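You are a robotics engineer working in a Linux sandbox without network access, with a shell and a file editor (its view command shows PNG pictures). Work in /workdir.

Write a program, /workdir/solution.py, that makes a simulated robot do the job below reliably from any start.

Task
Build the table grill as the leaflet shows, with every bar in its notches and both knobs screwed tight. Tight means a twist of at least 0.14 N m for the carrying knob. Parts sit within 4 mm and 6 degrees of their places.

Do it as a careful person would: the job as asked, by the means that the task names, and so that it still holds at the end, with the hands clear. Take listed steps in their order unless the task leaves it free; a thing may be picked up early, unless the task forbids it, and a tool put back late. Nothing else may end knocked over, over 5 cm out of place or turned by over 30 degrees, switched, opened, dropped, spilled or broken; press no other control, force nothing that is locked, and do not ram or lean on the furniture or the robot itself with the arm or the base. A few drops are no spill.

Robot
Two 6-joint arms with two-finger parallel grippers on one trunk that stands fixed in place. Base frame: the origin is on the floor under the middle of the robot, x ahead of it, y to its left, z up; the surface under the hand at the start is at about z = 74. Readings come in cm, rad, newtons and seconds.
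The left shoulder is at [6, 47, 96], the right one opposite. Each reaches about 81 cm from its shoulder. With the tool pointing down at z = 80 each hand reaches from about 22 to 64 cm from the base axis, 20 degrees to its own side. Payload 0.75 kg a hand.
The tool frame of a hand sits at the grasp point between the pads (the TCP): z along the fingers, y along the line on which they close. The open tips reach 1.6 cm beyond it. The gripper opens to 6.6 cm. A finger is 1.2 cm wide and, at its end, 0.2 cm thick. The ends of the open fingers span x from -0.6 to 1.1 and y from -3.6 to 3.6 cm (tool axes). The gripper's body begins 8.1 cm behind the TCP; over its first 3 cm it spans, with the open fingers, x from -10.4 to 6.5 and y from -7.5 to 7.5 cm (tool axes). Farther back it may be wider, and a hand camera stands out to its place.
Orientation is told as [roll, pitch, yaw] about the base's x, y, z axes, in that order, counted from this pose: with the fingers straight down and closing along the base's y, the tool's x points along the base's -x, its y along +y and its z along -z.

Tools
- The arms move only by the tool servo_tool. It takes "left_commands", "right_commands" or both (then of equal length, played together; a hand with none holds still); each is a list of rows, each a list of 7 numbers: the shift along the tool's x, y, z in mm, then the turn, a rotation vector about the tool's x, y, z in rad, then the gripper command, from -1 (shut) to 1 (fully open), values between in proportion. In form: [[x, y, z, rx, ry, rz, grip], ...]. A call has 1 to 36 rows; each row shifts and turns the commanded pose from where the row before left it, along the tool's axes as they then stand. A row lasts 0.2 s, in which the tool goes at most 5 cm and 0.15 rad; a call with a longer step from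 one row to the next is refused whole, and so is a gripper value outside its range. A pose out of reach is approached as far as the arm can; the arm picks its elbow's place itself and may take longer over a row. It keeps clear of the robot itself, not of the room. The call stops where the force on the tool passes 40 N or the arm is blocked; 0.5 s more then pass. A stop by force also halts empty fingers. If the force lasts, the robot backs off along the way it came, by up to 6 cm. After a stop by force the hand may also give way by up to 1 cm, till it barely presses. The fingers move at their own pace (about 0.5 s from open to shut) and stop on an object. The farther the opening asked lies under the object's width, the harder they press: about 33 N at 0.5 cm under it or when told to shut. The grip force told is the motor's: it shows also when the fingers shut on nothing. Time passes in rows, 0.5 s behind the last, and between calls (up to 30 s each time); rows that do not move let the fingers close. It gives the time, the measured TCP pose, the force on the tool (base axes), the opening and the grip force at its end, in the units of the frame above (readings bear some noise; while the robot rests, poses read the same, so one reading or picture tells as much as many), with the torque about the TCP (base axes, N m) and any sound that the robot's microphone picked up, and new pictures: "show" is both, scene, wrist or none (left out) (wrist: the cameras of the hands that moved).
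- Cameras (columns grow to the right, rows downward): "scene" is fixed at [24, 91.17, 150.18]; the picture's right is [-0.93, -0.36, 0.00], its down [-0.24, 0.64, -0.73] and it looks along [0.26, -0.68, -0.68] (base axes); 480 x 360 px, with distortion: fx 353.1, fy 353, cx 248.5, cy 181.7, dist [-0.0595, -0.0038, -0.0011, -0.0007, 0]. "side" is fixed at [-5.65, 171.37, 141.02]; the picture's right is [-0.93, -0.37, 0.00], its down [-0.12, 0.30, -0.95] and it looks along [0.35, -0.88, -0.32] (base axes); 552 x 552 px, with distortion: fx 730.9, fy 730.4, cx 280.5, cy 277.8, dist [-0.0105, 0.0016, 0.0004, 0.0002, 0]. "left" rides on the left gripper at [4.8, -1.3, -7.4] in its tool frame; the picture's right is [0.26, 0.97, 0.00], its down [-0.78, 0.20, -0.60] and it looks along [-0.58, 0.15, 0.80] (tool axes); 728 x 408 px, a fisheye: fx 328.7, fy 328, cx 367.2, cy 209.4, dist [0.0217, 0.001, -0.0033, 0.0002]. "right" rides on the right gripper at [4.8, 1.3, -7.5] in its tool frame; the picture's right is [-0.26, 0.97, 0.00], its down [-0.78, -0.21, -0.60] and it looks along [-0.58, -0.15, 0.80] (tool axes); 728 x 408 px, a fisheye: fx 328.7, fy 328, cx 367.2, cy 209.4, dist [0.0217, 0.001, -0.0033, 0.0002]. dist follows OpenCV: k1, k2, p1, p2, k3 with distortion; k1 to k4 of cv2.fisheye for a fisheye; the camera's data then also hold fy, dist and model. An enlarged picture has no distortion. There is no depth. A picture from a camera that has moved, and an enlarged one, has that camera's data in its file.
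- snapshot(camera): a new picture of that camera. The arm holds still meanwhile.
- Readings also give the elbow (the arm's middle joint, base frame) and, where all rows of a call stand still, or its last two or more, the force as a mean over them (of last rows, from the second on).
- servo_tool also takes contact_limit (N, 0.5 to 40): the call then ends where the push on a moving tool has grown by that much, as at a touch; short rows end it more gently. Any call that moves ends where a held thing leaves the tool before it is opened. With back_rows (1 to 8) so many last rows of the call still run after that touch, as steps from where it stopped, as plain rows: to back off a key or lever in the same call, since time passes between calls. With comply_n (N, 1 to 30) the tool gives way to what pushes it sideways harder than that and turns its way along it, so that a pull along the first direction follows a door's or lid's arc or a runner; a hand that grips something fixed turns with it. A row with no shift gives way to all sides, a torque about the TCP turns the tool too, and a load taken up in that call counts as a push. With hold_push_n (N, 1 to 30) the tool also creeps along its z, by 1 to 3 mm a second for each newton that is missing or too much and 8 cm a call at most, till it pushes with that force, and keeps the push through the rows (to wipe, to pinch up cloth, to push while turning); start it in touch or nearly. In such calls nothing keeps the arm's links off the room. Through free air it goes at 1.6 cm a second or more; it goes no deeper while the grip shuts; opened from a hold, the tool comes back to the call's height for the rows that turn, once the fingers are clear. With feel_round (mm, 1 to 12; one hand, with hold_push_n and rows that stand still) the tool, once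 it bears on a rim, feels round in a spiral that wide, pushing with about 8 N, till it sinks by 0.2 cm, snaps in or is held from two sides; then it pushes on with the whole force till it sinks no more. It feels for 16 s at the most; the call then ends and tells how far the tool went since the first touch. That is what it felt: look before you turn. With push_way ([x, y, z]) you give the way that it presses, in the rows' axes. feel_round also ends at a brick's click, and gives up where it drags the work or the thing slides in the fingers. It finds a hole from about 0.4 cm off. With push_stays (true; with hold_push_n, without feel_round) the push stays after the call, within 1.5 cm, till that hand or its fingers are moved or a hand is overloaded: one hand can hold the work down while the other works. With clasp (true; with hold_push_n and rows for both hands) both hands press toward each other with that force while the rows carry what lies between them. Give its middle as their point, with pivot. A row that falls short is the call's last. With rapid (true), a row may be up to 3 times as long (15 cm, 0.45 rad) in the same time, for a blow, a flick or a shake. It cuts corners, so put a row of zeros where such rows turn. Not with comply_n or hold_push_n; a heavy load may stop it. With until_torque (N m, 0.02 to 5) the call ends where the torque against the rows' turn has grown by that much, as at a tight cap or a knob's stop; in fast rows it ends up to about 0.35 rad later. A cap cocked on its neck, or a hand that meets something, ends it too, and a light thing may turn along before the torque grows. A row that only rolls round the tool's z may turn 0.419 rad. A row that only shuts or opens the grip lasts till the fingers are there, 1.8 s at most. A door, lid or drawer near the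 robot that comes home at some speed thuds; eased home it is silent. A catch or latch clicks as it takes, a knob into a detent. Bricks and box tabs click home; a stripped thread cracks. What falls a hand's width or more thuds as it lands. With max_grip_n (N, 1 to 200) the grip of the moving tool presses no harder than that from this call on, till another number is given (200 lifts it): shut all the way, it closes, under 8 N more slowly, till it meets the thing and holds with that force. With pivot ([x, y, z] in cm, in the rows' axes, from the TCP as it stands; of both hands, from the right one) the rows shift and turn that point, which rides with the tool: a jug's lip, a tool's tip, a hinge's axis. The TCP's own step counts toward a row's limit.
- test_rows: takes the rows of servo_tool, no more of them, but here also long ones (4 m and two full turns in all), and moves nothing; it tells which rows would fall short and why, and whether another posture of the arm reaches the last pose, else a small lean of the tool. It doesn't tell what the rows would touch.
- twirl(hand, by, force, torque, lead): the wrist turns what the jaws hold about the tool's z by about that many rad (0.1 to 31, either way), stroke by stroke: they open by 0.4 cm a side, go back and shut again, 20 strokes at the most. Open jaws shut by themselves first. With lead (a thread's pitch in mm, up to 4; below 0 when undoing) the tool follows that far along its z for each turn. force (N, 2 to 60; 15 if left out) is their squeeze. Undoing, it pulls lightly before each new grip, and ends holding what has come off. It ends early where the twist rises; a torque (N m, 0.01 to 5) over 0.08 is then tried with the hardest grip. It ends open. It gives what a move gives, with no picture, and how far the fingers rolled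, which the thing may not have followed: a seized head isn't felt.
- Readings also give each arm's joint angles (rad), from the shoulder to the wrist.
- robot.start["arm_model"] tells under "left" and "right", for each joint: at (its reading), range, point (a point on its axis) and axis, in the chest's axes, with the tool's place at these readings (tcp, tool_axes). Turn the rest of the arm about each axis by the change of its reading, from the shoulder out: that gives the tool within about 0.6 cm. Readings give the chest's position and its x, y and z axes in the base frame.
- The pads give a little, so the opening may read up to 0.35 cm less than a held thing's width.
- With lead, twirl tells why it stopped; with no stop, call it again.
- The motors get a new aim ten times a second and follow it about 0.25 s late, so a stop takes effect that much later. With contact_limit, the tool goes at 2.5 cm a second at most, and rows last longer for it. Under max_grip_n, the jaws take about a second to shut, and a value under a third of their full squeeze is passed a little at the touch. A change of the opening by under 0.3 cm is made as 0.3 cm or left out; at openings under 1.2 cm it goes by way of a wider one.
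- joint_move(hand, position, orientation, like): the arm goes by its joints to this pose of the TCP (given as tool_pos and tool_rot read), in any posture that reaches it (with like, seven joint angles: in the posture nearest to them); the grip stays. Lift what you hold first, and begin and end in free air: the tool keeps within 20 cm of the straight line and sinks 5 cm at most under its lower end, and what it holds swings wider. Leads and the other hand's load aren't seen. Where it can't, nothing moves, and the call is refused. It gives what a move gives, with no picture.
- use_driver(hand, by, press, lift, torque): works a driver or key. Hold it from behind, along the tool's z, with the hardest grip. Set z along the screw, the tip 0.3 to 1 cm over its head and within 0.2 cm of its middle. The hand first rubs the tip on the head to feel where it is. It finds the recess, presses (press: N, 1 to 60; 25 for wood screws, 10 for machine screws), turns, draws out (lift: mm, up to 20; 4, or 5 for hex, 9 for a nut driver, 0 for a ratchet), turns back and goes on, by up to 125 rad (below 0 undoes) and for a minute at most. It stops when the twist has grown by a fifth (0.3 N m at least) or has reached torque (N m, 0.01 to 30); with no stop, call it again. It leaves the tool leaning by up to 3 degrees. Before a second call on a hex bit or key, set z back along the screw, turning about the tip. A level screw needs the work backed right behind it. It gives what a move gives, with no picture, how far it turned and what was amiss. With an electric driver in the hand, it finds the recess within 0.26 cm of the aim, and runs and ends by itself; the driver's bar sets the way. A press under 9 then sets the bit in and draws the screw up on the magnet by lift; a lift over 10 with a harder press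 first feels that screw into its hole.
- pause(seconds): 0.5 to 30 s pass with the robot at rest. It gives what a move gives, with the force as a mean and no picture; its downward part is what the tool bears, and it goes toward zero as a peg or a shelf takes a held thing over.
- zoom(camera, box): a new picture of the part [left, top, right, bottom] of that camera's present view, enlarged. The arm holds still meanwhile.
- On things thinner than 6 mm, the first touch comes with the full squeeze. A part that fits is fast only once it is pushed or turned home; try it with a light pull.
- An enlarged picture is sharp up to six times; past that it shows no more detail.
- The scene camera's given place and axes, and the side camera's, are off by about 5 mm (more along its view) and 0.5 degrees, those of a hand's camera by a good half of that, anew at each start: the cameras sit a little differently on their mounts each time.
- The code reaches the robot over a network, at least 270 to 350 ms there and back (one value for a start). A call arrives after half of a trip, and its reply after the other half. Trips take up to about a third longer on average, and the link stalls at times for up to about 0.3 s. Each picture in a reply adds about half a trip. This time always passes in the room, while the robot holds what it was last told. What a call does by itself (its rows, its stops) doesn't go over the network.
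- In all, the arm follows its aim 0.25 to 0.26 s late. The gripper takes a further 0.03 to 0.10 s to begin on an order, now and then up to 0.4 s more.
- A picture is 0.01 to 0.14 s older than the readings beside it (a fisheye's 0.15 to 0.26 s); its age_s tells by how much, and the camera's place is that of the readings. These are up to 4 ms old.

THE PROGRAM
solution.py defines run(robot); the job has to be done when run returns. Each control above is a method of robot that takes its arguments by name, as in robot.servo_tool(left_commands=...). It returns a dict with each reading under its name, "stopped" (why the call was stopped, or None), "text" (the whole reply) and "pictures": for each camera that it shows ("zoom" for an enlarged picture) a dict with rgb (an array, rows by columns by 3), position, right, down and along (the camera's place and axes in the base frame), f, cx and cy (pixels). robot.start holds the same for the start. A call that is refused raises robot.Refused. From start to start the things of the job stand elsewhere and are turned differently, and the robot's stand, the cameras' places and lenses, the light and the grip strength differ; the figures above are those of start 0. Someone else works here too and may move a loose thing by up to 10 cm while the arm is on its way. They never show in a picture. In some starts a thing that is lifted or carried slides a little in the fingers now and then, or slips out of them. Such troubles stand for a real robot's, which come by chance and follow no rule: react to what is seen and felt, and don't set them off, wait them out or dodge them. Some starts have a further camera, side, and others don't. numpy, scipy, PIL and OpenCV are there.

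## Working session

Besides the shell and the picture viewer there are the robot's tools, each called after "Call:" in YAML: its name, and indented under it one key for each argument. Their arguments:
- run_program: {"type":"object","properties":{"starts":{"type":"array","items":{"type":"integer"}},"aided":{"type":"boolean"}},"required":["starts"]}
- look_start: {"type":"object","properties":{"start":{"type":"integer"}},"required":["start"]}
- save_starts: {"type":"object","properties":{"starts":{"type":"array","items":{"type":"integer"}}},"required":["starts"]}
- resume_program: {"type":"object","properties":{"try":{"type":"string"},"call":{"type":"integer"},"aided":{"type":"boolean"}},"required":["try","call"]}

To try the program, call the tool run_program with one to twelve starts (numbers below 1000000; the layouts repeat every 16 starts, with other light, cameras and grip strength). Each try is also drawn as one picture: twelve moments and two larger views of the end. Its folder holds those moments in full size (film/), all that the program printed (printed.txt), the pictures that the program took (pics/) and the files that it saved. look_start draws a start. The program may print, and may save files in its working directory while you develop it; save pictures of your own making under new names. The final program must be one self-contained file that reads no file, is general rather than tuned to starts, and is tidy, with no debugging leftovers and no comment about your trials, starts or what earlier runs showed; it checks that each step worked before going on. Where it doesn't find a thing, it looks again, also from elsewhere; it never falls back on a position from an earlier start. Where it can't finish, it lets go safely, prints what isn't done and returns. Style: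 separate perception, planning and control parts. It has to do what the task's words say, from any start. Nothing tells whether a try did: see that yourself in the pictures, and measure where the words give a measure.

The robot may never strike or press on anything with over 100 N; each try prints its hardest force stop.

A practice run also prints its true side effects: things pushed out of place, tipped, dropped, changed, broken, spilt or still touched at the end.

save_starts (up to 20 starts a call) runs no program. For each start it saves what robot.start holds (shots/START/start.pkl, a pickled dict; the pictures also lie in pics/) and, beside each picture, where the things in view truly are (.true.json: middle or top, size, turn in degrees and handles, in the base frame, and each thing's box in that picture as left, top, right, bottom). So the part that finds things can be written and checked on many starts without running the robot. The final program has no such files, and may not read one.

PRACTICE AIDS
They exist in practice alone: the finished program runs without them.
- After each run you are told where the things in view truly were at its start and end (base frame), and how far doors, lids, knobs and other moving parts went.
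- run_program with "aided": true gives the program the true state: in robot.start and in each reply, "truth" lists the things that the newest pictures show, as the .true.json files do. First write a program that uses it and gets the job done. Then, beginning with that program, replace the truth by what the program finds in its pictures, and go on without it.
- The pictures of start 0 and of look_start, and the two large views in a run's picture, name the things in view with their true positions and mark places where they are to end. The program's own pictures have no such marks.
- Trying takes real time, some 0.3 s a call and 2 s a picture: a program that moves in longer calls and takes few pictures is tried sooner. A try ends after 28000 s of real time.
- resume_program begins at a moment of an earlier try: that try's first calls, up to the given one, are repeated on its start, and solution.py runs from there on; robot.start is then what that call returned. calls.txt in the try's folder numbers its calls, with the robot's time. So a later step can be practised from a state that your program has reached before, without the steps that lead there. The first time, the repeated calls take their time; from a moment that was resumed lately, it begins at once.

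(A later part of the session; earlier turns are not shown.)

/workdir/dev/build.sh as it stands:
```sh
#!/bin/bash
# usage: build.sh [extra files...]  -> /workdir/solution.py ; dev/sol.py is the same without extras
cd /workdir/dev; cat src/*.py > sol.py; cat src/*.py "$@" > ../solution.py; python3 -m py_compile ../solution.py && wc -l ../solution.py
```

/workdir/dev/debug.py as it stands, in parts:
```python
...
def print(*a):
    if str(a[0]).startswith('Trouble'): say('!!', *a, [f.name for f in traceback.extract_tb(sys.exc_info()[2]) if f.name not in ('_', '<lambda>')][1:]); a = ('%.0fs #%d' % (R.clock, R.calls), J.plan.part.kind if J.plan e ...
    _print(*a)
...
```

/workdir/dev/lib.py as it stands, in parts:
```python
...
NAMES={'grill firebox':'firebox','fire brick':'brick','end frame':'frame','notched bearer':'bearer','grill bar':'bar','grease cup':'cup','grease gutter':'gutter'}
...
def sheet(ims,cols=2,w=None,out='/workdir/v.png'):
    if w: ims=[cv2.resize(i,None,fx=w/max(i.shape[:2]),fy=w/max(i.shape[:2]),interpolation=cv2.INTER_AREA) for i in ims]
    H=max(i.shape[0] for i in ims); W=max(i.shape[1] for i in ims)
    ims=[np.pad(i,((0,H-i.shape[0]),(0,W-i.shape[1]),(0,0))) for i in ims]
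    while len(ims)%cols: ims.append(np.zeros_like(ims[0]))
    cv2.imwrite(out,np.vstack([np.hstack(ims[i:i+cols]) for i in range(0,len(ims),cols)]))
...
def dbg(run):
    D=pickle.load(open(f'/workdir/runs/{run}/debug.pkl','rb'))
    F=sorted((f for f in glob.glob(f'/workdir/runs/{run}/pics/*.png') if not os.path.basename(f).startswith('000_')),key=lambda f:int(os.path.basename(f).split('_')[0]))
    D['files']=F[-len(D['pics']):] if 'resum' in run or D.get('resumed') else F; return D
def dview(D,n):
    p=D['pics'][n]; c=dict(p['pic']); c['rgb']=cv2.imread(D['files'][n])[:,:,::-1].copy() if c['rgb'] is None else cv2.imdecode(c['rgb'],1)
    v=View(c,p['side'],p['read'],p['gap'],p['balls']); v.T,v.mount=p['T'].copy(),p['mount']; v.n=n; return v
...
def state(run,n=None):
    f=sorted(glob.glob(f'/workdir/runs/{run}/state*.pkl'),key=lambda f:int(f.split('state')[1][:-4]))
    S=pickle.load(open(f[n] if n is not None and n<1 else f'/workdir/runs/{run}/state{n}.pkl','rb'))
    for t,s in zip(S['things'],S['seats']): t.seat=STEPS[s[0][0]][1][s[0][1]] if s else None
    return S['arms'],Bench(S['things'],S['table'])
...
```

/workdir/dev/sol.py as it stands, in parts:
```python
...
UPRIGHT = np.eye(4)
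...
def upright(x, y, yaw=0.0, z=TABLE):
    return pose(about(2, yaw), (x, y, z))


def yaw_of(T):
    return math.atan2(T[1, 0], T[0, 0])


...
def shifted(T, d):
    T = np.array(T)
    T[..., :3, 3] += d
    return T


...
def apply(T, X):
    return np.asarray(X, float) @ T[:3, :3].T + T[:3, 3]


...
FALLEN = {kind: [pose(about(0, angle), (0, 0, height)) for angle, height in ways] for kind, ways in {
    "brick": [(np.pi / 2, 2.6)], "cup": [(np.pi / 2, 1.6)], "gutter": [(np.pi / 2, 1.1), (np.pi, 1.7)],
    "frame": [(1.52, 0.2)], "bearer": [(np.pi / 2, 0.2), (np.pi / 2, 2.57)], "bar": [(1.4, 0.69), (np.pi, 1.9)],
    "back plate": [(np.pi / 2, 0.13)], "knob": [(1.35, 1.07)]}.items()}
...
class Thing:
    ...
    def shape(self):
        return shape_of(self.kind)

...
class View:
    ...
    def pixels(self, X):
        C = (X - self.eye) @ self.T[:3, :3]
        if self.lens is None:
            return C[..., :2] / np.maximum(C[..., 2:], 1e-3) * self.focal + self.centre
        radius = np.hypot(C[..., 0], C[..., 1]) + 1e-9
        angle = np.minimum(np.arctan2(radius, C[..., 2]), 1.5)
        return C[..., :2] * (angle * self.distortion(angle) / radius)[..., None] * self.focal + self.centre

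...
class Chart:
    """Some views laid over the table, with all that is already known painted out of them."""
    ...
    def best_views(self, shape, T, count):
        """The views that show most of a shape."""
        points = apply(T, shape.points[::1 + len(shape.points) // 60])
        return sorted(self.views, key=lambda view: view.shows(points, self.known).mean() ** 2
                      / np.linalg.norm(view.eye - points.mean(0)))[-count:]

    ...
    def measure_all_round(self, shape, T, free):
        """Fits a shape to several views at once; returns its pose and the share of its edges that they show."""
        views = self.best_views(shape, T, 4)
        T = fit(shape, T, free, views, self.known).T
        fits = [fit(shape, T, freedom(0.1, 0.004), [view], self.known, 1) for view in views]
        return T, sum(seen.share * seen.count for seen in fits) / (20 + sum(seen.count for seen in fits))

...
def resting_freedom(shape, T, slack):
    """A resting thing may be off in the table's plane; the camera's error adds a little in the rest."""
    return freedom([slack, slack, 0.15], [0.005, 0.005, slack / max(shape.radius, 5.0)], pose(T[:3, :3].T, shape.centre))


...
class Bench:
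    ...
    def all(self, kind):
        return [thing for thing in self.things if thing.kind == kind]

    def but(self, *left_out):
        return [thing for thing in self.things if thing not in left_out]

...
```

```bash
cd /workdir/dev; cat debug.py exp3.py lib.py ed.py pat.py; cat t_survey.py; ls ../runs | tail -20; ls ../runs/023_start17 ../runs/023_start17/* | head -40
```

```text
# ---------------- development add-on ----------------
import pickle, time, traceback, os
np.set_printoptions(precision=2, suppress=True, linewidth=200)
import sys, types
sys.modules['sol'] = types.ModuleType('sol'); sys.modules['sol'].__dict__.update(globals())
for c in (Arm, Thing, Calibration, Fit): c.__module__ = 'sol'
class Rec:
    def __init__(s, robot):
        s.robot, s.Refused, s.start, s.clock, s.truth, s.calls, s.pic, s.text = robot, robot.Refused, robot.start, robot.start['clock'], [], 0, None, ''
    def __getattr__(s, k):
        f = getattr(s.robot, k)
        def g(**kw):
            r = f(**kw); s.calls += 1; s.last = r; s.clock = r.get('clock', s.clock); s.text = r.get('text', '')
            if r.get('truth'): s.truth = r['truth']
            if k in ('snapshot', 'zoom'): s.pic = list(r['pictures'].values())[0]
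            if r.get('stopped') or 'sound' in r or 'heard' in s.text: say('REPLY', k, r.get('stopped'), r.get('sound'))
            return r
        return g
R = J = None; LOG = []; MOVES = []; EVENTS = []; PICS = []
def say(*a, loud=False):
    line = '%4.0fs #%d ' % (R.clock, R.calls) + ' '.join(str(x) for x in a); LOG.append(line)
    open('log.txt', 'a').write(line + '\n')
    if loud: print(line)
def mm(A, B, c=(0, 0, 0)):
    C = pose(None, c); d = untwist(inv(A @ C) @ B @ C); return '[%.1f %.1f %.1f | %.1f %.1f %.1f]' % (*(10 * d[:3]), *np.degrees(d[3:]))
def hook(cls, name):
    def deco(f):
        old = getattr(cls, name); setattr(cls, name, lambda self, *a, **k: f(old, self, *a, **k))
    return deco
def state():
    return [(t.kind, t.T.copy(), t.seat is not None) for t in J.bench.things]
@hook(Control, 'picture')
def _(old, self, arm, window=None):
    v = old(self, arm, window); v.n = len(PICS); p = dict(R.pic); p['rgb'] = None
    PICS.append(dict(pic=p, side=v.side, read=v.read, gap=arm.gap, balls=v.balls, T=v.T.copy(), mount=v.mount, things=state(), truth=R.truth, call=R.calls)); return v
@hook(Control, 'follow')
def _(old, self, paths, speed=4.0, gain=0.5):
    b = {s: (self.arms[s].read.copy(), self.arms[s].bias.copy()) for s in paths}; free = gain > 0 or speed > 1
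    try: old(self, paths, speed, gain)
    finally:
        for s in paths:
            a = self.arms[s]; MOVES.append(dict(side=s, before=b[s][0], bias=b[s][1], goal=paths[s][-1], q=a.q, read=a.read.copy(), u=a.command.copy(), way=a.way.copy(), free=free, held=a.held and a.held.kind, hold=a.hold, call=R.calls))
@hook(Control, 'aim')
def _(old, self, arm, T, *a):
    n = R.calls; old(self, arm, T, *a); say('  aim', (10 * (arm.T - T)[:3, 3]).round(1), 'in', (R.calls - n) // 2)
@hook(Control, 'lower')
def _(old, self, arm, T, *a):
    n = len(MOVES); old(self, arm, T, *a); say('  lower', *[(10 * (tool_pose(arm.side, m['q']) - tool_pose(arm.side, m['goal']))[:3, 3]).round(1) for m in MOVES[n:]])
@hook(Control, 'roll')
def _(old, self, arm, angle):
    T = arm.T; old(self, arm, angle); lag = angle - arm.read[5]
    if arm.opening == 0: say('  roll to %.2f lag %.3f torque %.2f' % (angle, lag, arm.torque), 'gap', arm.gap, 'tcp moved', (10 * (arm.T - T)[:3, 3]).round(1), R.last.get(arm.side + '_mean force'), R.last[arm.side + '_grip_force'])
@hook(Gauge, 'stud')
def _(old, self, knob, views):
    FITS.clear(); p = old(self, knob, views); f = FITS[0]; F = self.bench.firebox.T; say('  stud %.2f/%d' % (f[2].share, f[2].count), (10 * apply(inv(F), p)).round(1), 'knob off', (10 * (knob.T[:3, 3] - p) @ F[:3, :3]).round(1)); return p
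@hook(Job, 'screw')
def _(old, self, knob):
    checkpoint(); say('== screw'); old(self, knob)
@hook(Job, 'wind_back')
def _(old, self, arm, knob, *a):
    FITS.clear()
    try: return old(self, arm, knob, *a)
    finally:
        if FITS: f = FITS[0]; say('  regrip', f[0], '%.2f/%d' % (f[2].share, f[2].count), mm(f[1], f[2].T), 'at', (10 * apply(inv(self.bench.firebox.T), knob.T[:3, 3])).round(1), 'tool off', (10 * (arm.T - knob.T)[:3, 3]).round(1))
@hook(Job, 'recover')
def _(old, self):
    say('== recover'); old(self); say('  recovered', *['%s:%d' % (k, len(self.bench.all(k))) for k in MODELS])
@hook(Gauge, 'displaced')
def _(old, self, views):
    FITS.clear(); parts = [t for t in self.bench.things if t.seat is not None]; before = state(); out = old(self, views)
    say('  inspect anchors', *['%.2f' % f[2].share for f in FITS[:len(views)]])
    for t, f in zip(parts, FITS[len(views):]): say('  inspect', t.kind, '%.2f/%d' % (f[2].share, f[2].count), mm(self.bench.firebox.T @ t.seat, f[2].T, t.shape.centre))
    EVENTS.append(dict(what='inspect', views=[(v.n, v.T.copy()) for v in views], fits=list(FITS), before=before)); return out
_print = print
def print(*a):
    if str(a[0]).startswith('Trouble'): say('!!', *a, [f.name for f in traceback.extract_tb(sys.exc_info()[2]) if f.name not in ('_', '<lambda>')][1:]); a = ('%.0fs #%d' % (R.clock, R.calls), J.plan.part.kind if J.plan else '') + a
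    _print(*a)
@hook(Control, 'set_fingers')
def _(old, self, openings, force=200):
    old(self, openings, force)
    if min(openings.values()) == 0: say('  closed', [self.arms[s].gap for s in openings])
_fit = fit; FITS = []
def fit(shape, T0, free, views, others=(), tries=2):
    seen = _fit(shape, T0, free, views, others, tries); FITS.append((getattr(views[0], 'n', -1), T0, seen, views[0].T.copy(), free)); return seen
@hook(Gauge, 'measure')
def _(old, self, part, free, near, far):
    FITS.clear(); T0 = part.T; before = state(); index = self.bench.things.index(part); best = old(self, part, free, near, far); c = part.shape.centre
    F = self.bench.firebox.T; seat = min((F @ s @ t for s in dict(STEPS)[part.kind] for t in grips_of(part.kind).turns), key=lambda T: np.linalg.norm((T - best.T)[:3] * [3, 3, 3, 1]))
    say('  gauge', near.n, far.n, 'anch %.2f/%d %.2f/%d' % tuple(x for f in FITS[:2] for x in (f[2].share, f[2].count)), *['%.2f/%d%s' % (f[2].share, f[2].count, mm(f[1], f[2].T, c)) for f in FITS[2:]], 'seat', mm(seat, best.T, c))
    EVENTS.append(dict(what='gauge', kind=part.kind, index=index, near=near.n, far=far.n, fits=list(FITS), before=before, after=state(), best=best, free=free)); return best
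@hook(Job, 'locate')
def _(old, self, arm, thing):
    FITS.clear(); before = state()
    try: return old(self, arm, thing)
    finally:
        for n, T0, seen, _, _ in FITS[:3]: say('  locate', n, thing.kind, '%.2f/%d' % (seen.share, seen.count), mm(T0, seen.T, thing.shape.centre))
        EVENTS.append(dict(what='locate', kind=thing.kind, index=self.bench.things.index(thing), fits=list(FITS), before=before, after=state()))
def dump(): pickle.dump(dict(pics=PICS, moves=MOVES, events=EVENTS, resumed=R.start['clock'] > 0), open('debug.pkl', 'wb'))
def checkpoint():
    dump()
    pickle.dump(dict(arms=J.arms, things=J.bench.things, table=J.bench.table, seats=[[(i, j) for i, (k, ss) in enumerate(STEPS) for j, s in enumerate(ss) if s is t.seat] for t in J.bench.things]), open('state%d.pkl' % R.calls, 'wb'))
@hook(Job, 'carry_out')
def _(old, self, plan):
    g = plan.grip; checkpoint()
    say('==', plan.part.kind, plan.side, 'from', plan.part.T[:2, 3], 'to', 'seat' if plan.seat is not None else 'spot', (plan.goal if plan.seat is None else plan.seat)[:2, 3], 'tilt %.0f' % np.degrees(math.acos(min(1, -g[2, 2]))), 'tip', apply(g, FINGERTIP), 'lean %.0f' % np.degrees(rotvec(plan.lean[:3, :3])[0]), *(['HANDOVER at', plan.goal[:3, 3], 'on to', plan.onward.goal[:2, 3]] if plan.onward else [])); old(self, plan)
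@hook(Job, 'drag')
def _(old, self, drag):
    checkpoint(); say('== drag', drag.path[0][:2, 3], '%.0f' % np.degrees(yaw_of(drag.path[0])), '->', drag.path[-1][:2, 3], '%.0f' % np.degrees(yaw_of(drag.path[-1]))); old(self, drag); say('  dragged', mm(drag.path[-1], self.bench.firebox.T))
@hook(Job, 'survey')
def _(old, self):
    if RESUME and R.start['clock'] > 0:
        S = pickle.load(open(RESUME, 'rb')); self.arms.update(S['arms']); self.bench.things, self.bench.table = S['things'], S['table']
        for t in S['things']: t.T[:3, :3] = nearest_rotation(t.T[:3, :3])
        for t, s in zip(S['things'], S['seats']): t.seat = STEPS[s[0][0]][1][s[0][1]] if s else None
        return
    old(self); say('survey', *['%s:%d' % (k, len(self.bench.all(k))) for k in MODELS if len(self.bench.all(k)) != dict((k, len(s)) for k, s in STEPS).get(k, 1)])
RESUME = None
def run(robot):
    global R, J
    R = Rec(robot); t0 = time.time()
    if not (RESUME and R.start['clock'] > 0): J = Job(R)
    else:
        J = Job.__new__(Job); J.control = Control.__new__(Control); J.control.robot = R; J.arms = J.control.arms = {}; J.bench = Bench([], None); J.gauge = Gauge(J.bench); J.plan, J.fallen = None, set(); J.survey(); J.site = J.bench.firebox.T
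    try: work(J); say('end', loud=True)
    except Exception as e:
        say('FAILED', repr(e), loud=True); say(*['%s:%d' % (f.name, f.lineno) for f in traceback.extract_tb(e.__traceback__) if f.name not in ('_', '<lambda>')], loud=True)
    dump(); print('real %.0f s, %d MB' % (time.time() - t0, __import__('resource').getrusage(0).ru_maxrss // 1024))

NAMES = {'fire brick': 'brick', 'notched bearer': 'bearer', 'grill bar': 'bar', 'grease cup': 'cup', 'grease gutter': 'gutter'}
SEEN = {}
@hook(Control, 'picture')
def _(old, self, *a):
    v = old(self, *a)
    for t in R.truth: SEEN[t['name'], round(t['centre'][0]), round(t['centre'][1])] = t
    return v
def work(job):
    job.survey(); b = job.bench; rng = np.random.default_rng(int(1000 * abs(job.arms['left'].read[0])))
    for kind, roll, h in (('bar', 1.0, 3), ('bar', 1.3, 5), ('bearer', 0.7, 2), ('cup', 1.1, 3), ('knob', 1.1, 3), ('gutter', 1.25, 4)):
        try:
            part = min([t for t in b.loose(kind) if t.T[2, 2] > 0.99], key=lambda t: b.taking(t).min())
            plan = b.to_spot(part, b.taking(part)); job.take(plan); arm = job.arms[plan.side]; best = []
            for yaw, s, hh in itertools.product(np.arange(8) * np.pi / 4 if kind in ROUND else (0,), (-1, 1), (h, h + 2, h + 4)):
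                T = shifted(plan.goal @ plan.turn @ pose(about(2, yaw) @ about(0, s * roll) @ about(2, -yaw)), hh * UP) @ inv(arm.hold); q = joints_for(arm.side, T)
                if joint_room(q) > 0.05 and job.obstacles(arm).clearance(arm.rig.balls(q)) > 1.0: best.append((hh + rng.random(), q))
            if not best: say('no way to topple', kind); job.put_down(arm, plan.origin); continue
            job.go(arm, min(best, key=lambda x: x[0])[1]); arm.held = None; job.control.set_fingers({arm.side: arm.width + 2.0})
            job.control.slide(arm, shifted(arm.T, 5 * UP - 3 * arm.T[:3, 2])); job.go(arm, PARKING[arm.side]); part.T = plan.goal @ pose(about(0, 0.3)); job.fallen.add(kind)
        except Trouble as t: print('Trouble: %s' % t); job.withdraw()
    SEEN.clear(); job.recover(); checkpoint()
    for t in SEEN.values():
        if t.get('tilt', 0) > 20: say('TRUE', t['name'], t['centre'], t['yaw'], t['tilt'])
    for part in b.things:
        if part.T[2, 2] < 0.9: say('FOUND', part.kind, part.middle, part.T[:3, 2])
    for part in [t for t in b.things if t.T[2, 2] < 0.9]:
        g = grips_of(part.kind); take = b.taking(part); leave = np.zeros(take.shape[:2] + (len(g.turns),)) + NEVER * ~g.from_above[:, None]; t0 = time.process_time(); tilt = np.degrees(np.arccos(part.T[2, 2]))
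        plan = b.to_spot(part, take, leave) or (part.kind in LONG and b.hand_to_hand(part, take, leave, UPRIGHT))
        if not plan: say('NO PLAN', part.kind, take.min(), loud=True); continue
        if plan.onward: plan.onward = replace(plan.onward, goal=plan.onward.origin, turn=UPRIGHT, seat=None)
        say('planned in %.0f s' % (time.process_time() - t0))
        try:
            job.carry_out(plan); plan = plan.onward or plan; arm = job.arms[plan.side]
            job.go(arm, lookout(arm.side, part.T @ plan.grip, job.obstacles(arm))); job.open_wide(arm); job.locate(arm, part)
            say('RIGHTED', part.kind, '%.0f' % tilt, [t.get('tilt', 0) for t in R.truth if NAMES.get(t['name']) == part.kind and np.linalg.norm(t['centre'] - part.middle) < 3], loud=True)
        except Trouble as t:
            print('Trouble: %s' % t); job.finish(); job.plan = None
    job.finish()
import pickle,numpy as np,cv2,time,glob,os,sys
from sol import *
np.set_printoptions(precision=2,suppress=True,linewidth=200)
def load(run,name='survey.pkl'):
    D=pickle.load(open(f'/workdir/runs/{run}/{name}','rb')); st=D['start']
    cal={s:Arm(s,st).calibration for s in SHOULDERS}; V={}
    for p in D['pics']:
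        c=dict(p['pic']); c['rgb']=cv2.imdecode(c['rgb'],1)
        V[p['tag']]=cal[p['side']].place(View(c,p['side'],p['read'],p['gap'],p['balls']))
    return D,cal,V
NAMES={'grill firebox':'firebox','fire brick':'brick','end frame':'frame','notched bearer':'bearer','grill bar':'bar','grease cup':'cup','grease gutter':'gutter'}
def truth_things(truth):
    out=[]
    for t in truth:
        k=NAMES[t['name']]; yaw=np.radians(t['yaw'])
        if k!='firebox' and t['size'][1]>t['size'][0]+.5: yaw+=np.pi/2
        T=upright(*t['centre'][:2],yaw,t['centre'][2]-t['size'][2]/2 if k in('frame','bearer') else TABLE)
        if k=='firebox': T=T@pose(None,(0,1.26,0))
        out.append(Thing(k,T))
    return out
def layout(s): return truth_things(pickle.load(open('/workdir/dev/layouts.pkl','rb'))[s%16])
def draw(view,things,k=1,gamma=.75,crop=None,tag='',occl=True):
    im=(255*(view.rgb[:,:,::-1]/255.)**gamma).astype('u1'); im=cv2.resize(im,None,fx=k,fy=k,interpolation=cv2.INTER_CUBIC); P=[]
    for i,t in enumerate(things):
        idx=t.shape.visible(apply(inv(t.T),view.eye)); X=apply(t.T,t.shape.points[idx])
        X=X[view.shows(X,[o for o in things if o is not t] if occl else [])]
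        px=(view.pixels(X)+.5)*k-.5; P.append(px)
        for p in px: cv2.circle(im,(int(p[0]*16),int(p[1]*16)),10,[(0,0,255),(0,255,255),(255,0,255),(255,255,0)][i%4],-1,cv2.LINE_AA,4)
    if crop is not None and len(P[crop]):
        lo=np.maximum(P[crop].min(0)-30,0).astype(int); hi=(P[crop].max(0)+30).astype(int); im=im[lo[1]:hi[1],lo[0]:hi[0]].copy()
    cv2.putText(im,tag,(4,16),0,.55,(0,255,255),1); return im
def sheet(ims,cols=2,w=None,out='/workdir/v.png'):
    if w: ims=[cv2.resize(i,None,fx=w/max(i.shape[:2]),fy=w/max(i.shape[:2]),interpolation=cv2.INTER_AREA) for i in ims]
    H=max(i.shape[0] for i in ims); W=max(i.shape[1] for i in ims)
    ims=[np.pad(i,((0,H-i.shape[0]),(0,W-i.shape[1]),(0,0))) for i in ims]
    while len(ims)%cols: ims.append(np.zeros_like(ims[0]))
    cv2.imwrite(out,np.vstack([np.hstack(ims[i:i+cols]) for i in range(0,len(ims),cols)]))
def off(A,B): d=untwist(inv(A)@B); return np.r_[10*d[:3],np.degrees(d[3:])]
def calibrated(run):
    s=int(run.split('start')[1]); D,cal,V=load(run); L=layout(s); fb=[t for t in L if t.kind=='firebox'][0]
    for side in cal: cal[side].measure_mount([v for k,v in V.items() if v.side==side and k[0]=='S'][:4])
    S=[]
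    for k,v in V.items():
        cal[v.side].place(v)
        if k[0]=='C' or k in('Sl5','Sr5'):
            S.append((v,fit(shape_of('firebox'),fb.T,np.c_[freedom(.8,.03),freedom(.2,.02,inv(fb.T)@v.T)],[v],tries=3)))
    fb.T=calibrate(cal,S)
    for v in V.values(): cal[v.side].place(v)
    return D,cal,V,L
def ground(v,px,z=TABLE):
    r=v.rays(np.atleast_2d(px).astype(float)); return v.eye+r*((z-v.eye[2])/r[:,2])[:,None]
RUNS=sorted(os.path.basename(os.path.dirname(p)) for p in glob.glob('/workdir/runs/01[01]_*/survey.pkl'))
def cached(run):
    f=f'/workdir/runs/{run}/cal.pkl'
    if not os.path.exists(f):
        D,cal,V,L=calibrated(run); pickle.dump(({s:(c.measured_mount,c.errors) for s,c in cal.items()},[t.T for t in L if t.kind=='firebox'][0]),open(f,'wb'))
    D,cal,V=load(run); c,T=pickle.load(open(f,'rb')); L=layout(int(run.split('start')[1]))
    for s in cal: cal[s].measured_mount,cal[s].errors=c[s]
    for v in V.values(): cal[v.side].place(v)
    return D,cal,V,L,T
COL={'firebox':(60,60,60),'brick':(90,170,220),'frame':(0,0,220),'bearer':(120,120,120),'bar':(200,50,0),'cup':(0,200,200),'gutter':(150,150,0),'knob':(20,70,140),'rack':(150,200,230),'leaflet':(255,255,255),'back plate':(160,100,160)}
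def plan_view(things,table=None,k=3.6,tag='',ghosts=()):
    im=np.full((int(72*k),int(140*k),3),235,'u1'); P=lambda x,y:(int((68-y)*k*16),int((86-x)*k*16))
    if table is not None:
        for c in cv2.findContours((table>0).astype('u1'),cv2.RETR_EXTERNAL,cv2.CHAIN_APPROX_SIMPLE)[0]:
            cv2.fillPoly(im,[np.array([P(MAP_X[p[0][1]],MAP_Y[p[0][0]]) for p in c])],(200,225,200),cv2.LINE_AA,4)
    for sy in (47,-47): cv2.circle(im,P(6,sy),int(59*k*16),(170,170,170),1,cv2.LINE_AA,4)
    for x in (20,30,40,50,60,70): cv2.putText(im,str(x),(0,P(x,0)[1]//16),0,.3,(0,0,0))
    for t in sorted(things,key=lambda t:t.kind not in('rack','firebox')):
        for s in t.shape.solids: cv2.fillConvexPoly(im,cv2.convexHull(np.array([P(*p[:2]) for p in apply(t.T,np.r_[s.a,s.b])])),COL[t.kind],cv2.LINE_AA,4)
    for t in ghosts:
        cv2.polylines(im,[cv2.convexHull(np.array([P(*p[:2]) for p in apply(t.T,t.shape.corners)]))],True,(0,0,255),1,cv2.LINE_AA,4)
    cv2.putText(im,tag,(30,14),0,.5,(0,0,255)); cv2.rectangle(im,(0,0),(im.shape[1]-1,im.shape[0]-1),(0,0,0)); return im
def found(run):
    a,b=pickle.load(open(f'/workdir/runs/{run}/found.pkl','rb')); return a,b[:len(MAP_X)]
def dbg(run):
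    D=pickle.load(open(f'/workdir/runs/{run}/debug.pkl','rb'))
    F=sorted((f for f in glob.glob(f'/workdir/runs/{run}/pics/*.png') if not os.path.basename(f).startswith('000_')),key=lambda f:int(os.path.basename(f).split('_')[0]))
    D['files']=F[-len(D['pics']):] if 'resum' in run or D.get('resumed') else F; return D
def dview(D,n):
    p=D['pics'][n]; c=dict(p['pic']); c['rgb']=cv2.imread(D['files'][n])[:,:,::-1].copy() if c['rgb'] is None else cv2.imdecode(c['rgb'],1)
    v=View(c,p['side'],p['read'],p['gap'],p['balls']); v.T,v.mount=p['T'].copy(),p['mount']; v.n=n; return v
def gauge_event(D,n):
    """views (near, far) placed as they were fitted, things after, index of the part"""
    e=[e for e in D['events'] if e['what']=='gauge' and n in (e['near'],e['far'])][0]
    near,far=dview(D,e['near']),dview(D,e['far']); far.T=e['fits'][2][3]
    return near,far,[Thing(k,T) for k,T,s in e['after']],e['index'],e
def survey_of(run):
    """the survey's views, calibrated again"""
    D=dbg(run); n=[i for i,p in enumerate(D['pics']) if not p['things']]; V=[dview(D,i) for i in n]
    st=sorted(glob.glob(f'/workdir/runs/{run}/state*.pkl'),key=lambda f:int(f.split('state')[1][:-4]))
    try:
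        S=pickle.load(open(st[0],'rb')); cal={s:a.calibration for s,a in S['arms'].items()}; T=S['things'][0].T
    except Exception:
        cal={s:Calibration(s,np.eye(4)) for s in SHOULDERS}
        for s in cal: cal[s].measured_mount=[v for v in V if v.side==s][-1].mount
        fb=[t for t in layout(int(run.split('start')[1])) if t.kind=='firebox'][0]
        T=calibrate(cal,[(v,sight_firebox(v,[fb.T],.8)) for s in cal for v in [v for v in V if v.side==s][-5:]])
    return [cal[v.side].place(v) for v in V],T
def state(run,n=None):
    f=sorted(glob.glob(f'/workdir/runs/{run}/state*.pkl'),key=lambda f:int(f.split('state')[1][:-4]))
    S=pickle.load(open(f[n] if n is not None and n<1 else f'/workdir/runs/{run}/state{n}.pkl','rb'))
    for t,s in zip(S['things'],S['seats']): t.seat=STEPS[s[0][0]][1][s[0][1]] if s else None
    return S['arms'],Bench(S['things'],S['table'])
def end_state(run,n=-1):
    D=dbg(run); arms,b=state(run,-1); L=D['pics'][n]['things']
    b.things=th=[Thing(k,T) for k,T,s in L]
    for t,(k,T,s) in zip(th,L):
        if s: t.seat=min(dict(STEPS)[k],key=lambda S:np.linalg.norm((b.firebox.T@S-T)[:3,3])); t.carrier=b.firebox
        elif k in PLATES: t.carrier=b.all('rack')[0]
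    return arms,b
def show(p):
    g=p.grip; print('  ',p.part.kind,p.side,'tool z in world',(p.origin@g)[:3,2],'tip',apply(g,FINGERTIP),'lean %.0f'%np.degrees(rotvec(p.lean[:3,:3])[0]),'goal',p.goal[:3,3],'yaw %.0f roll %.0f'%(np.degrees(yaw_of(p.goal)),np.degrees(np.arccos(p.goal[2,2].clip(-1,1)))),'seat' if p.seat is not None else '', 'q',joints_for(p.side,p.goal@p.turn@g))
    if p.onward: show(p.onward)
def sub(f,a,b):
    f='/workdir/dev/'+(f if '/' in f or f.endswith('.py') else [p for p in __import__('glob').glob('src/%s*.py'%f,root_dir='/workdir/dev')][0])
    s=open(f).read(); assert s.count(a)==1,(f,s.count(a),a); open(f,'w').write(s.replace(a,b))

PATIENCE = 3


import pickle, time
FB3 = (40.6, -1.7)
CLOSE = [('knob', 'left', np.array([23.97, 2.85, 75.8]), [(70, 28, 19, 55), (80, 55, 18, 55), (20, 80, 18, 55)]),
         ('leaf', 'left', np.array([68, 0, 86.]), [(115, 25, 42, 0), (150, 35, 42, 0)]),
         ('plat', 'left', np.array([17, 8, 83.]), [(50, 50, 28, 0)]),
         ('cup', 'right', np.array([23.3, -12.7, 75.8]), [(-80, 40, 19, 55), (-80, 80, 18, 55)]),
         ('gut', 'right', np.array([59.2, -45.5, 75]), [(170, 20, 24, 150), (170, 45, 22, 160), (-140, 30, 24, 130), (180, 70, 24, 150)]),
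         ('leafr', 'right', np.array([68, 0, 86.]), [(-115, 25, 42, 0)])]
OB = []
def run(robot):
    OB[:] = []
    c = Control(robot); log = []; pics = []; t0 = time.time()
    follow = c.follow
    def logged(paths, speed=4.0, free=True):
        b = {s: (c.arms[s].read.copy(), c.arms[s].bias.copy()) for s in paths}
        follow(paths, speed, free)
        for s in paths:
            a = c.arms[s]; log.append(dict(side=s, before=b[s][0], bias=b[s][1], goal=paths[s][-1], read=a.read.copy(), u=a.command.copy(), way=a.way.copy()))
    c.follow = logged
    class Rec:
        def __getattr__(s, k):
            f = getattr(robot, k)
            if k not in ('snapshot', 'zoom'): return f
            def g(**kw):
                r = f(**kw); s.last = list(r['pictures'].values())[0]; return r
            return g
    c.robot = Rec()
    def shot(arm, tag, window=None):
        v = c.picture(arm, window); p = dict(c.robot.last); p['rgb'] = cv2.imencode('.png', p['rgb'])[1]
        pics.append(dict(tag=tag, pic=p, side=v.side, read=v.read, gap=arm.gap, balls=v.balls)); return v
    def go(arm, q):
        o = c.other(arm); way = route(arm.rig, arm.q, q, Obstacles(OB, o.rig.balls(o.q)))
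        if way is None: print('no route'); return False
        c.follow({arm.side: [a + t * (b - a) for a, b in zip(way, way[1:]) for t in np.linspace(0, 1, 12)]}); return True
    def look(arm, eye, target, roll, tag, zoom=0, low=88):
        qs = aimed(arm.side, arm.calibration.mount, np.array(eye, float), np.array(target, float))
        qs = [q for q in qs if tool_pose(arm.side, q)[2, 3] > low and Obstacles(OB).clearance(arm.rig.balls(q)) > 2]
        if not qs: print('no posture', tag); return
        q = min(qs, key=lambda q: abs(wrap(q[5] - q[0] - roll)) + .3 * abs(q[3]))
        if go(arm, q):
            v = shot(arm, tag)
            if zoom:
                p = np.clip(v.pixels(np.array(target, float)), zoom, v.size - zoom); shot(arm, 'Z' + tag, np.r_[p - zoom, p + zoom])
    fb = [t for t in robot.start['truth'] if t['name'] == 'grill firebox'][0]; X = np.r_[fb['centre'][:2], 77]
    park = {s: joints_for(s, pose(FINGERS_DOWN @ about(2, 0), [30, 45 * k, 108])) for s, k in (('left', 1), ('right', -1))}
    go(c.arms['right'], park['right'])
    for side, k in (('left', 1), ('right', -1)):
        arm = c.arms[side]
        for i, (eye, tg) in enumerate([((28, 48, 112), (45, 56, 74)), ((40, 42, 112), (60, 50, 74)), ((25, 32, 112), (38, 36, 74)), ((40, 24, 112), (60, 28, 74)), ((25, 16, 112), (36, 17, 74)), ((27, 4, 114), (45, 0, 74))]):
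            look(arm, np.multiply(eye, [1, k, 1]), np.multiply(tg, [1, k, 1]), 0, f'S{side[0]}{i}')
        home = math.atan2(k * 47 - X[1], 6 - X[0])
        for i, (az, el, d, roll) in enumerate([(.7, 1.0, 30, -.8), (0, 1.2, 32, .9), (-.7, .9, 30, 0), (0, .75, 30, -1.2), (.3, 1.1, 26, 1.6)]):
            look(arm, X + d * bearing(home + k * az, el), X, k * roll, f'C{side[0]}{i}')
        if abs(X[0] - FB3[0]) + abs(X[1] - FB3[1]) < .4:
            OB[:] = [Thing('firebox', upright(41.66, -2, -1.55)), Thing('brick', upright(26.9, 16.7, -.15)), Thing('brick', upright(25.5, 33, 0))] + [Thing(kind, upright(40, -18.5) @ T) for kind, T in RACK_SLOTS]
            for name, s, P, views in CLOSE:
                if s == side:
                    for i, (az, el, d, z) in enumerate(views): look(arm, P + d * bearing(np.radians(az), np.radians(el)), P, 0, f'{name}{i}', z, 79)
            rng = np.random.default_rng(1)
            for i in range(5):
                while True:
                    T = pose(about(2, rng.uniform(-1.5, 1.5)) @ about(1, rng.uniform(-.5, .3)) @ FINGERS_DOWN, [rng.uniform(28, 45), k * rng.uniform(-8, 20), 92]); q = joints_for(side, shifted(T, 5 * UP))
                    if joint_room(q) > .08: break
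                if i == 0: go(arm, joints_for(side, shifted(arm.T, 15 * UP)))
                go(arm, q); e = []
                for dz in (0, 0, 0, 0, -1, -2):
                    G = shifted(T, dz * UP); c.slide(arm, G, 1.0); d = untwist(inv(G) @ arm.T); w = arm.T[:3, 3] - G[:3, 3]; e.append('%.1f/%.1f/%.2f' % (10 * np.hypot(*w[:2]), 10 * w[2], np.degrees(np.linalg.norm(d[3:]))))
                print(side, *e)
        if side == 'left': go(arm, park[side])
    pickle.dump(dict(log=log, pics=pics, start=dict(robot.start)), open('survey.pkl', 'wb'))
021_start34
021_start37
021_start38
021_start41
021_start43
021_start44
022_start51
022_start52
022_start55
022_start56
022_start58
022_start61
022_start62
022_start63
023_start16
023_start17
023_start18
023_start3
023_start4
023_start7
../runs/023_start17/calls.txt
../runs/023_start17/debug.pkl
../runs/023_start17/film.png
../runs/023_start17/log.txt
../runs/023_start17/printed.txt
../runs/023_start17/solution.py
../runs/023_start17/state179.pkl
../runs/023_start17/state209.pkl

../runs/023_start17:
calls.txt
debug.pkl
film
film.png
log.txt
pics
printed.txt
solution.py
state179.pkl
state209.pkl

../runs/023_start17/film:
00_0s.png
01_29s.png
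02_58s.png
03_76s.png
04_121s.png
05_154s.png
06_202s.png
07_251s.png
08_313s.png
09_371s.png
10_473s.png
11_558s.png

../runs/023_start17/pics:
000_left.json
000_left.png
000_right.json
000_right.png
```

```bash
cd /workdir/dev; export OMP_NUM_THREADS=1; cat dry.py | head -80; ./build.sh debug.py pat.py; for s in 3 4 7 16 17 18; do echo "-- $s"; grep -E "TRUE|FOUND|recovered" ../runs/023_start$s/log.txt; done
```

```text
from lib import *
import traceback
class FakeControl(Control):
    def __init__(s,start,job): s.arms={k:Arm(k,start) for k in SHOULDERS}; s.job=job; s.worst=9; s.length=0
    def follow(s,paths,speed=4.,gain=.5):
        for side,p in paths.items():
            a=s.arms[side]; s.length+=sum(sweep(x,y) for x,y in zip(p,p[1:]))
            r=min(joint_room(q) for q in p)
            if r<-0.02: print('   joint room %.2f'%r,side,traceback.extract_stack()[-3].name)
            a.read=a.command=p[-1]
            if a.held: a.held.T=a.T@a.hold
    def relax(s,arms): pass
    def set_fingers(s,o,force=200):
        for side,g in o.items(): s.arms[side].opening=g; s.arms[side].gap=g if g else s.job.w
class Dry(Job):
    def __init__(s,run):
        D=pickle.load(open(f'/workdir/runs/{run}/survey.pkl','rb')); s.control=FakeControl(D['start'],s); s.arms=s.control.arms; s.found=found(run); s.bench=Bench([],None); s.log=[]; s.plan=s.site=None; s.fallen=set()
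    def inspect(s): pass
    def recover(s): raise KeyError('recover')
    def survey(s):
        for a in s.arms.values(): a.read=PARKING[a.side]
        s.bench.things,s.bench.table=s.found
    def reach_for(s,arm,thing,grip,width): s.w=width; super().reach_for(arm,thing,grip,width)
    def locate(s,arm,thing): pass
    def measure_held(s,arm,seat): arm.held.T=arm.T@arm.hold; return s.bench.firebox.T@seat
    def screw(s,k):
        side,grip,w=s.bench.grip_to_turn(k); s.reach_for(s.arms[side],k,grip,3.0); s.let_go(s.arms[side]); k.tight=True
    def confirm(s,arm,part): part.T=shifted(part.T,.2*UP)
    def drag(s,d): s.log.append('DRAG(%.0f,%.0f,%.0f)'%(*d.path[-1][:2,3],np.degrees(yaw_of(d.path[-1])))); super().drag(d)
    def carry_out(s,p):
        s.log.append('%s%s%s%.0f/%.0f'%(p.part.kind[:3],'' if p.seat is not None else '^' if p.onward else '*',p.side[0].upper(),np.degrees(math.acos(min(1,-p.grip[2,2]))),abs(apply(p.grip,FINGERTIP)[0]))); super().carry_out(p)
if __name__=='__main__':
  for run in sys.argv[1:] or RUNS:
    t0=time.time(); j=Dry(run)
    try: j.build(); r='ok'
    except (Trouble,KeyError) as e: r='TROUBLE '+str(e)+' '+str([f.name for f in traceback.extract_tb(e.__traceback__)][2:])
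    print(run[4:],r,'%.0fs'%(time.time()-t0),'way %.0f'%j.control.length,*j.log,flush=True)
2583 ../solution.py
-- 3
 402s #173   recovered firebox:1 brick:3 cup:1 gutter:1 frame:2 bearer:2 bar:6 back plate:1 knob:2 rack:1 leaflet:1
 402s #173 TRUE notched bearer [51.4, -44.3, 74.2] -119.0 90
 402s #173 TRUE grill bar [40.0, 26.7, 74.9] 76.0 180
 402s #173 FOUND bar [40.22 26.34 74.95] [-0. -0. -1.]
 402s #173 FOUND knob [32.62 11.18 75.46] [-0.96  0.17  0.22]
 402s #173 FOUND bearer [ 50.95 -44.77  74.2 ] [ 0.86 -0.5   0.  ]
-- 4
 539s #229   recovered firebox:1 brick:3 cup:1 gutter:1 frame:2 bearer:2 bar:6 back plate:1 knob:1 rack:1 leaflet:1
 539s #229 TRUE notched bearer [40.9, -50.8, 74.2] -30.0 90
 539s #229 FOUND gutter [41.   -8.19 75.1 ] [1.  0.1 0. ]
 539s #229 FOUND bearer [ 40.98 -50.77  74.2 ] [-0.5  -0.87  0.  ]
-- 7
 389s #171   recovered firebox:1 brick:3 cup:1 gutter:1 frame:2 bearer:2 bar:6 back plate:1 knob:2 rack:1 leaflet:1
 389s #171 TRUE grill bar [46.1, 48.9, 81.5] -120.0 74
 389s #171 TRUE grill bar [44.6, 29.1, 74.9] -61.0 85
 389s #171 FOUND bar [44.36 29.25 74.85] [ 0.48 -0.86  0.17]
 389s #171 FOUND bar [47.38 51.64 74.95] [-0. -0. -1.]
 389s #171 FOUND gutter [ 35.48 -43.67  74.85] [ 0. -0. -1.]
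 389s #171 FOUND bearer [ 48.84 -41.15  74.2 ] [-0.86  0.51  0.  ]
-- 16
 395s #171   recovered firebox:1 brick:3 cup:1 gutter:1 frame:2 bearer:2 bar:6 back plate:1 knob:2 rack:1 leaflet:1
 395s #171 TRUE notched bearer [32.2, -11.8, 74.2] 92.0 90
 395s #171 TRUE grill bar [38.8, 43.1, 74.9] -95.0 180
 395s #171 FOUND bar [38.55 42.84 74.95] [-0. -0. -1.]
 395s #171 FOUND gutter [ 49.06 -43.94  75.1 ] [-0.46 -0.89  0.  ]
 395s #171 FOUND bearer [ 31.85 -11.92  74.2 ] [1.   0.03 0.  ]
-- 17
 377s #179   recovered firebox:1 brick:3 cup:1 gutter:1 frame:2 bearer:2 bar:6 back plate:1 knob:2 rack:1 leaflet:1
 377s #179 TRUE notched bearer [35.3, -50.2, 74.2] -30.0 90
 377s #179 TRUE grill bar [44.9, 32.2, 74.9] -88.0 85
 377s #179 FOUND bar [45.48 31.79 74.95] [-0.  0. -1.]
 377s #179 FOUND bearer [ 35.13 -50.43  74.2 ] [-0.51 -0.86  0.  ]
-- 18
 384s #168   recovered firebox:1 brick:3 cup:1 gutter:1 frame:2 bearer:2 bar:6 back plate:1 knob:2 rack:1 leaflet:1
 384s #168 TRUE grill bar [48.0, 49.4, 81.0] -119.0 74
 384s #168 FOUND cup [25.29 -2.45 75.6 ] [ 0.98 -0.18  0.  ]
 384s #168 FOUND bar [50.95 53.95 74.95] [-0. -0. -1.]
 384s #168 FOUND knob [27.32 -6.2  75.46] [0.57 0.79 0.22]
 384s #168 FOUND bearer [ 54.08 -50.5   74.2 ] [ 0.47 -0.88  0.  ]
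```

```bash
cd /workdir/dev; export OMP_NUM_THREADS=1; cat > r1.py <<'E'
from lib import *
def recov(run):
    """views of the first recovery and the things charted after it"""
    D=dbg(run); n=int([l for l in open(f'/workdir/runs/{run}/log.txt') if '== recover' in l][0].split('#')[1].split()[0]); m=int([l for l in open(f'/workdir/runs/{run}/log.txt') if 'recovered' in l][0].split('#')[1].split()[0])
    V=[dview(D,i) for i,p in enumerate(D['pics']) if n<p['call']<=m]
    arms,b=state(run,m); return D,V,b
if __name__=='__main__':
  for s in sys.argv[1:]:
    run=f'023_start{s}'; D,V,b=recov(run); print('--',s,len(V))
    tr={}
    for v in V:
        for t in D['pics'][v.n]['truth']: tr[t['name'],round(t['centre'][0]),round(t['centre'][1])]=t
    for part in b.things:
        if part.kind in('gutter','bar','cup','knob') and (part.kind!='bar' or part.T[2,2]<.9 or part is b.all('bar')[0]):
            ch=Chart.__new__(Chart); ch.views=V; ch.known=b.but(part); out=[]; t0=time.time()
            c=part.middle; yaw=yaw_of(part.T)
            for i,rest in enumerate([UPRIGHT]+FALLEN[part.kind]):
                for flip in (0,np.pi)[:1+(i==1)]:
                    T=upright(0,0,yaw+flip)@rest; T=shifted(T,(c-apply(T,part.shape.centre))*[1,1,0])
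                    T2,sh=ch.measure_all_round(part.shape,T,resting_freedom(part.shape,T,.5)); out.append('%d%s:%.2f'%(i,'f'*(flip>0),sh))
            t=[t for t in tr.values() if NAMES[t['name']]==part.kind and np.linalg.norm(t['centre']-c)<2]
            print(part.kind,'%.0f'%np.degrees(np.arccos(part.T[2,2].clip(-1,1))),'true',[x.get('tilt',0) for x in t],*out,'%.1fs'%(time.time()-t0))
E
python3 r1.py 3 4 7 > /tmp/a.txt & python3 r1.py 16 17 18 > /tmp/b.txt; wait; cat /tmp/a.txt /tmp/b.txt
```

```text
-- 3 12
cup 0 true [0] 0:0.61 1:0.34 1f:0.34 1.0s
bar 0 true [0] 0:0.68 1:0.69 1f:0.62 2:0.57 0.8s
bar 180 true [180] 0:0.47 1:0.51 1f:0.55 2:0.83 0.9s
knob 0 true [] 0:0.73 1:0.39 1f:0.32 0.3s
knob 77 true [] 0:0.34 1:0.48 1f:0.34 0.3s
gutter 0 true [0] 0:0.69 1:0.59 1f:0.63 2:0.76 0.9s
-- 4 36
cup 0 true [0] 0:0.57 1:0.33 1f:0.33 0.4s
bar 0 true [0] 0:0.57 1:0.54 1f:0.44 2:0.44 1.0s
knob 0 true [] 0:0.77 1:0.35 1f:0.38 0.4s
gutter 90 true [0] 0:0.58 1:0.64 1f:0.71 2:0.74 1.3s
-- 7 12
cup 0 true [] 0:0.60 1:0.35 1f:0.35 0.4s
bar 80 true [85] 0:0.47 1:0.78 1f:0.55 2:0.56 0.9s
bar 180 true [] 0:0.42 1:0.47 1f:0.52 2:0.70 0.8s
knob 0 true [] 0:0.78 1:0.33 1f:0.33 0.4s
knob 0 true [] 0:0.66 1:0.30 1f:0.31 0.4s
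gutter 180 true [0] 0:0.61 1:0.51 1f:0.46 2:0.76 0.9s
-- 16 12
cup 0 true [0] 0:0.58 1:0.35 1f:0.36 1.0s
bar 180 true [180] 0:0.42 1:0.49 1f:0.51 2:0.81 0.9s
knob 0 true [] 0:0.71 1:0.30 1f:0.32 0.4s
knob 0 true [] 0:0.32 1:0.37 1f:0.34 0.3s
gutter 90 true [0] 0:0.63 1:0.67 1f:0.63 2:0.71 0.8s
-- 17 12
cup 0 true [0] 0:0.58 1:0.40 1f:0.35 0.4s
bar 0 true [0] 0:0.57 1:0.50 1f:0.50 2:0.42 0.8s
bar 180 true [85] 0:0.47 1:0.50 1f:0.73 2:0.59 0.8s
knob 0 true [] 0:0.74 1:0.39 1f:0.39 0.3s
knob 0 true [] 0:0.74 1:0.32 1f:0.31 0.3s
gutter 0 true [0] 0:0.53 1:0.54 1f:0.55 2:0.63 0.8s
-- 18 12
cup 90 true [0] 0:0.28 1:0.62 1f:0.62 0.4s
bar 0 true [0] 0:0.73 1:0.59 1f:0.53 2:0.60 0.8s
bar 180 true [] 0:0.44 1:0.47 1f:0.53 2:0.74 0.8s
knob 0 true [] 0:0.72 1:0.38 1f:0.39 0.3s
knob 77 true [] 0:0.34 1:0.45 1f:0.39 0.4s
gutter 0 true [0] 0:0.61 1:0.59 1f:0.64 2:0.74 0.9s
```

```bash
cd /workdir/dev; export OMP_NUM_THREADS=1; cat > r2.py <<'E'
from r1 import *
ims=[]
for s in (3,4,7,16,17,18):
    run=f'023_start{s}'; D,V,b=recov(run); part=b.all('gutter')[0]
    ch=Chart.__new__(Chart); ch.views=V; ch.known=b.but(part)
    for v in ch.best_views(part.shape,part.T,2):
        px=v.pixels(apply(part.T,part.shape.corners)); lo=np.maximum(px.min(0)-12,0).astype(int); hi=(px.max(0)+12).astype(int)
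        im=v.rgb[lo[1]:hi[1],lo[0]:hi[0],::-1].copy()
        if im.shape[0]>im.shape[1]: im=cv2.rotate(im,cv2.ROTATE_90_CLOCKWISE)
        im=cv2.resize(im,None,fx=330/im.shape[1],fy=330/im.shape[1],interpolation=cv2.INTER_CUBIC); cv2.putText(im,str(s),(4,16),0,.55,(0,0,255),1); ims.append(im)
    print(s,{(tuple(t['centre']),tuple(t['size']),t.get('tilt')) for v in V for t in D['pics'][v.n]['truth'] if 'gutter' in t['name']})
sheet(ims,4)
E
python3 r2.py
```

```text
3 {((59.2, -45.5, 74.8), (20.0, 2.2, 1.7), 0)}
4 {((40.7, -7.6, 74.8), (20.0, 2.2, 1.7), 0)}
7 {((35.3, -42.8, 74.8), (20.0, 2.2, 1.7), 0)}
16 {((49.8, -43.6, 74.8), (20.0, 2.2, 1.7), 0)}
17 {((49.5, -46.0, 74.8), (20.0, 2.2, 1.7), 0)}
18 {((37.6, -52.0, 74.8), (20.0, 2.2, 1.7), 0)}
```

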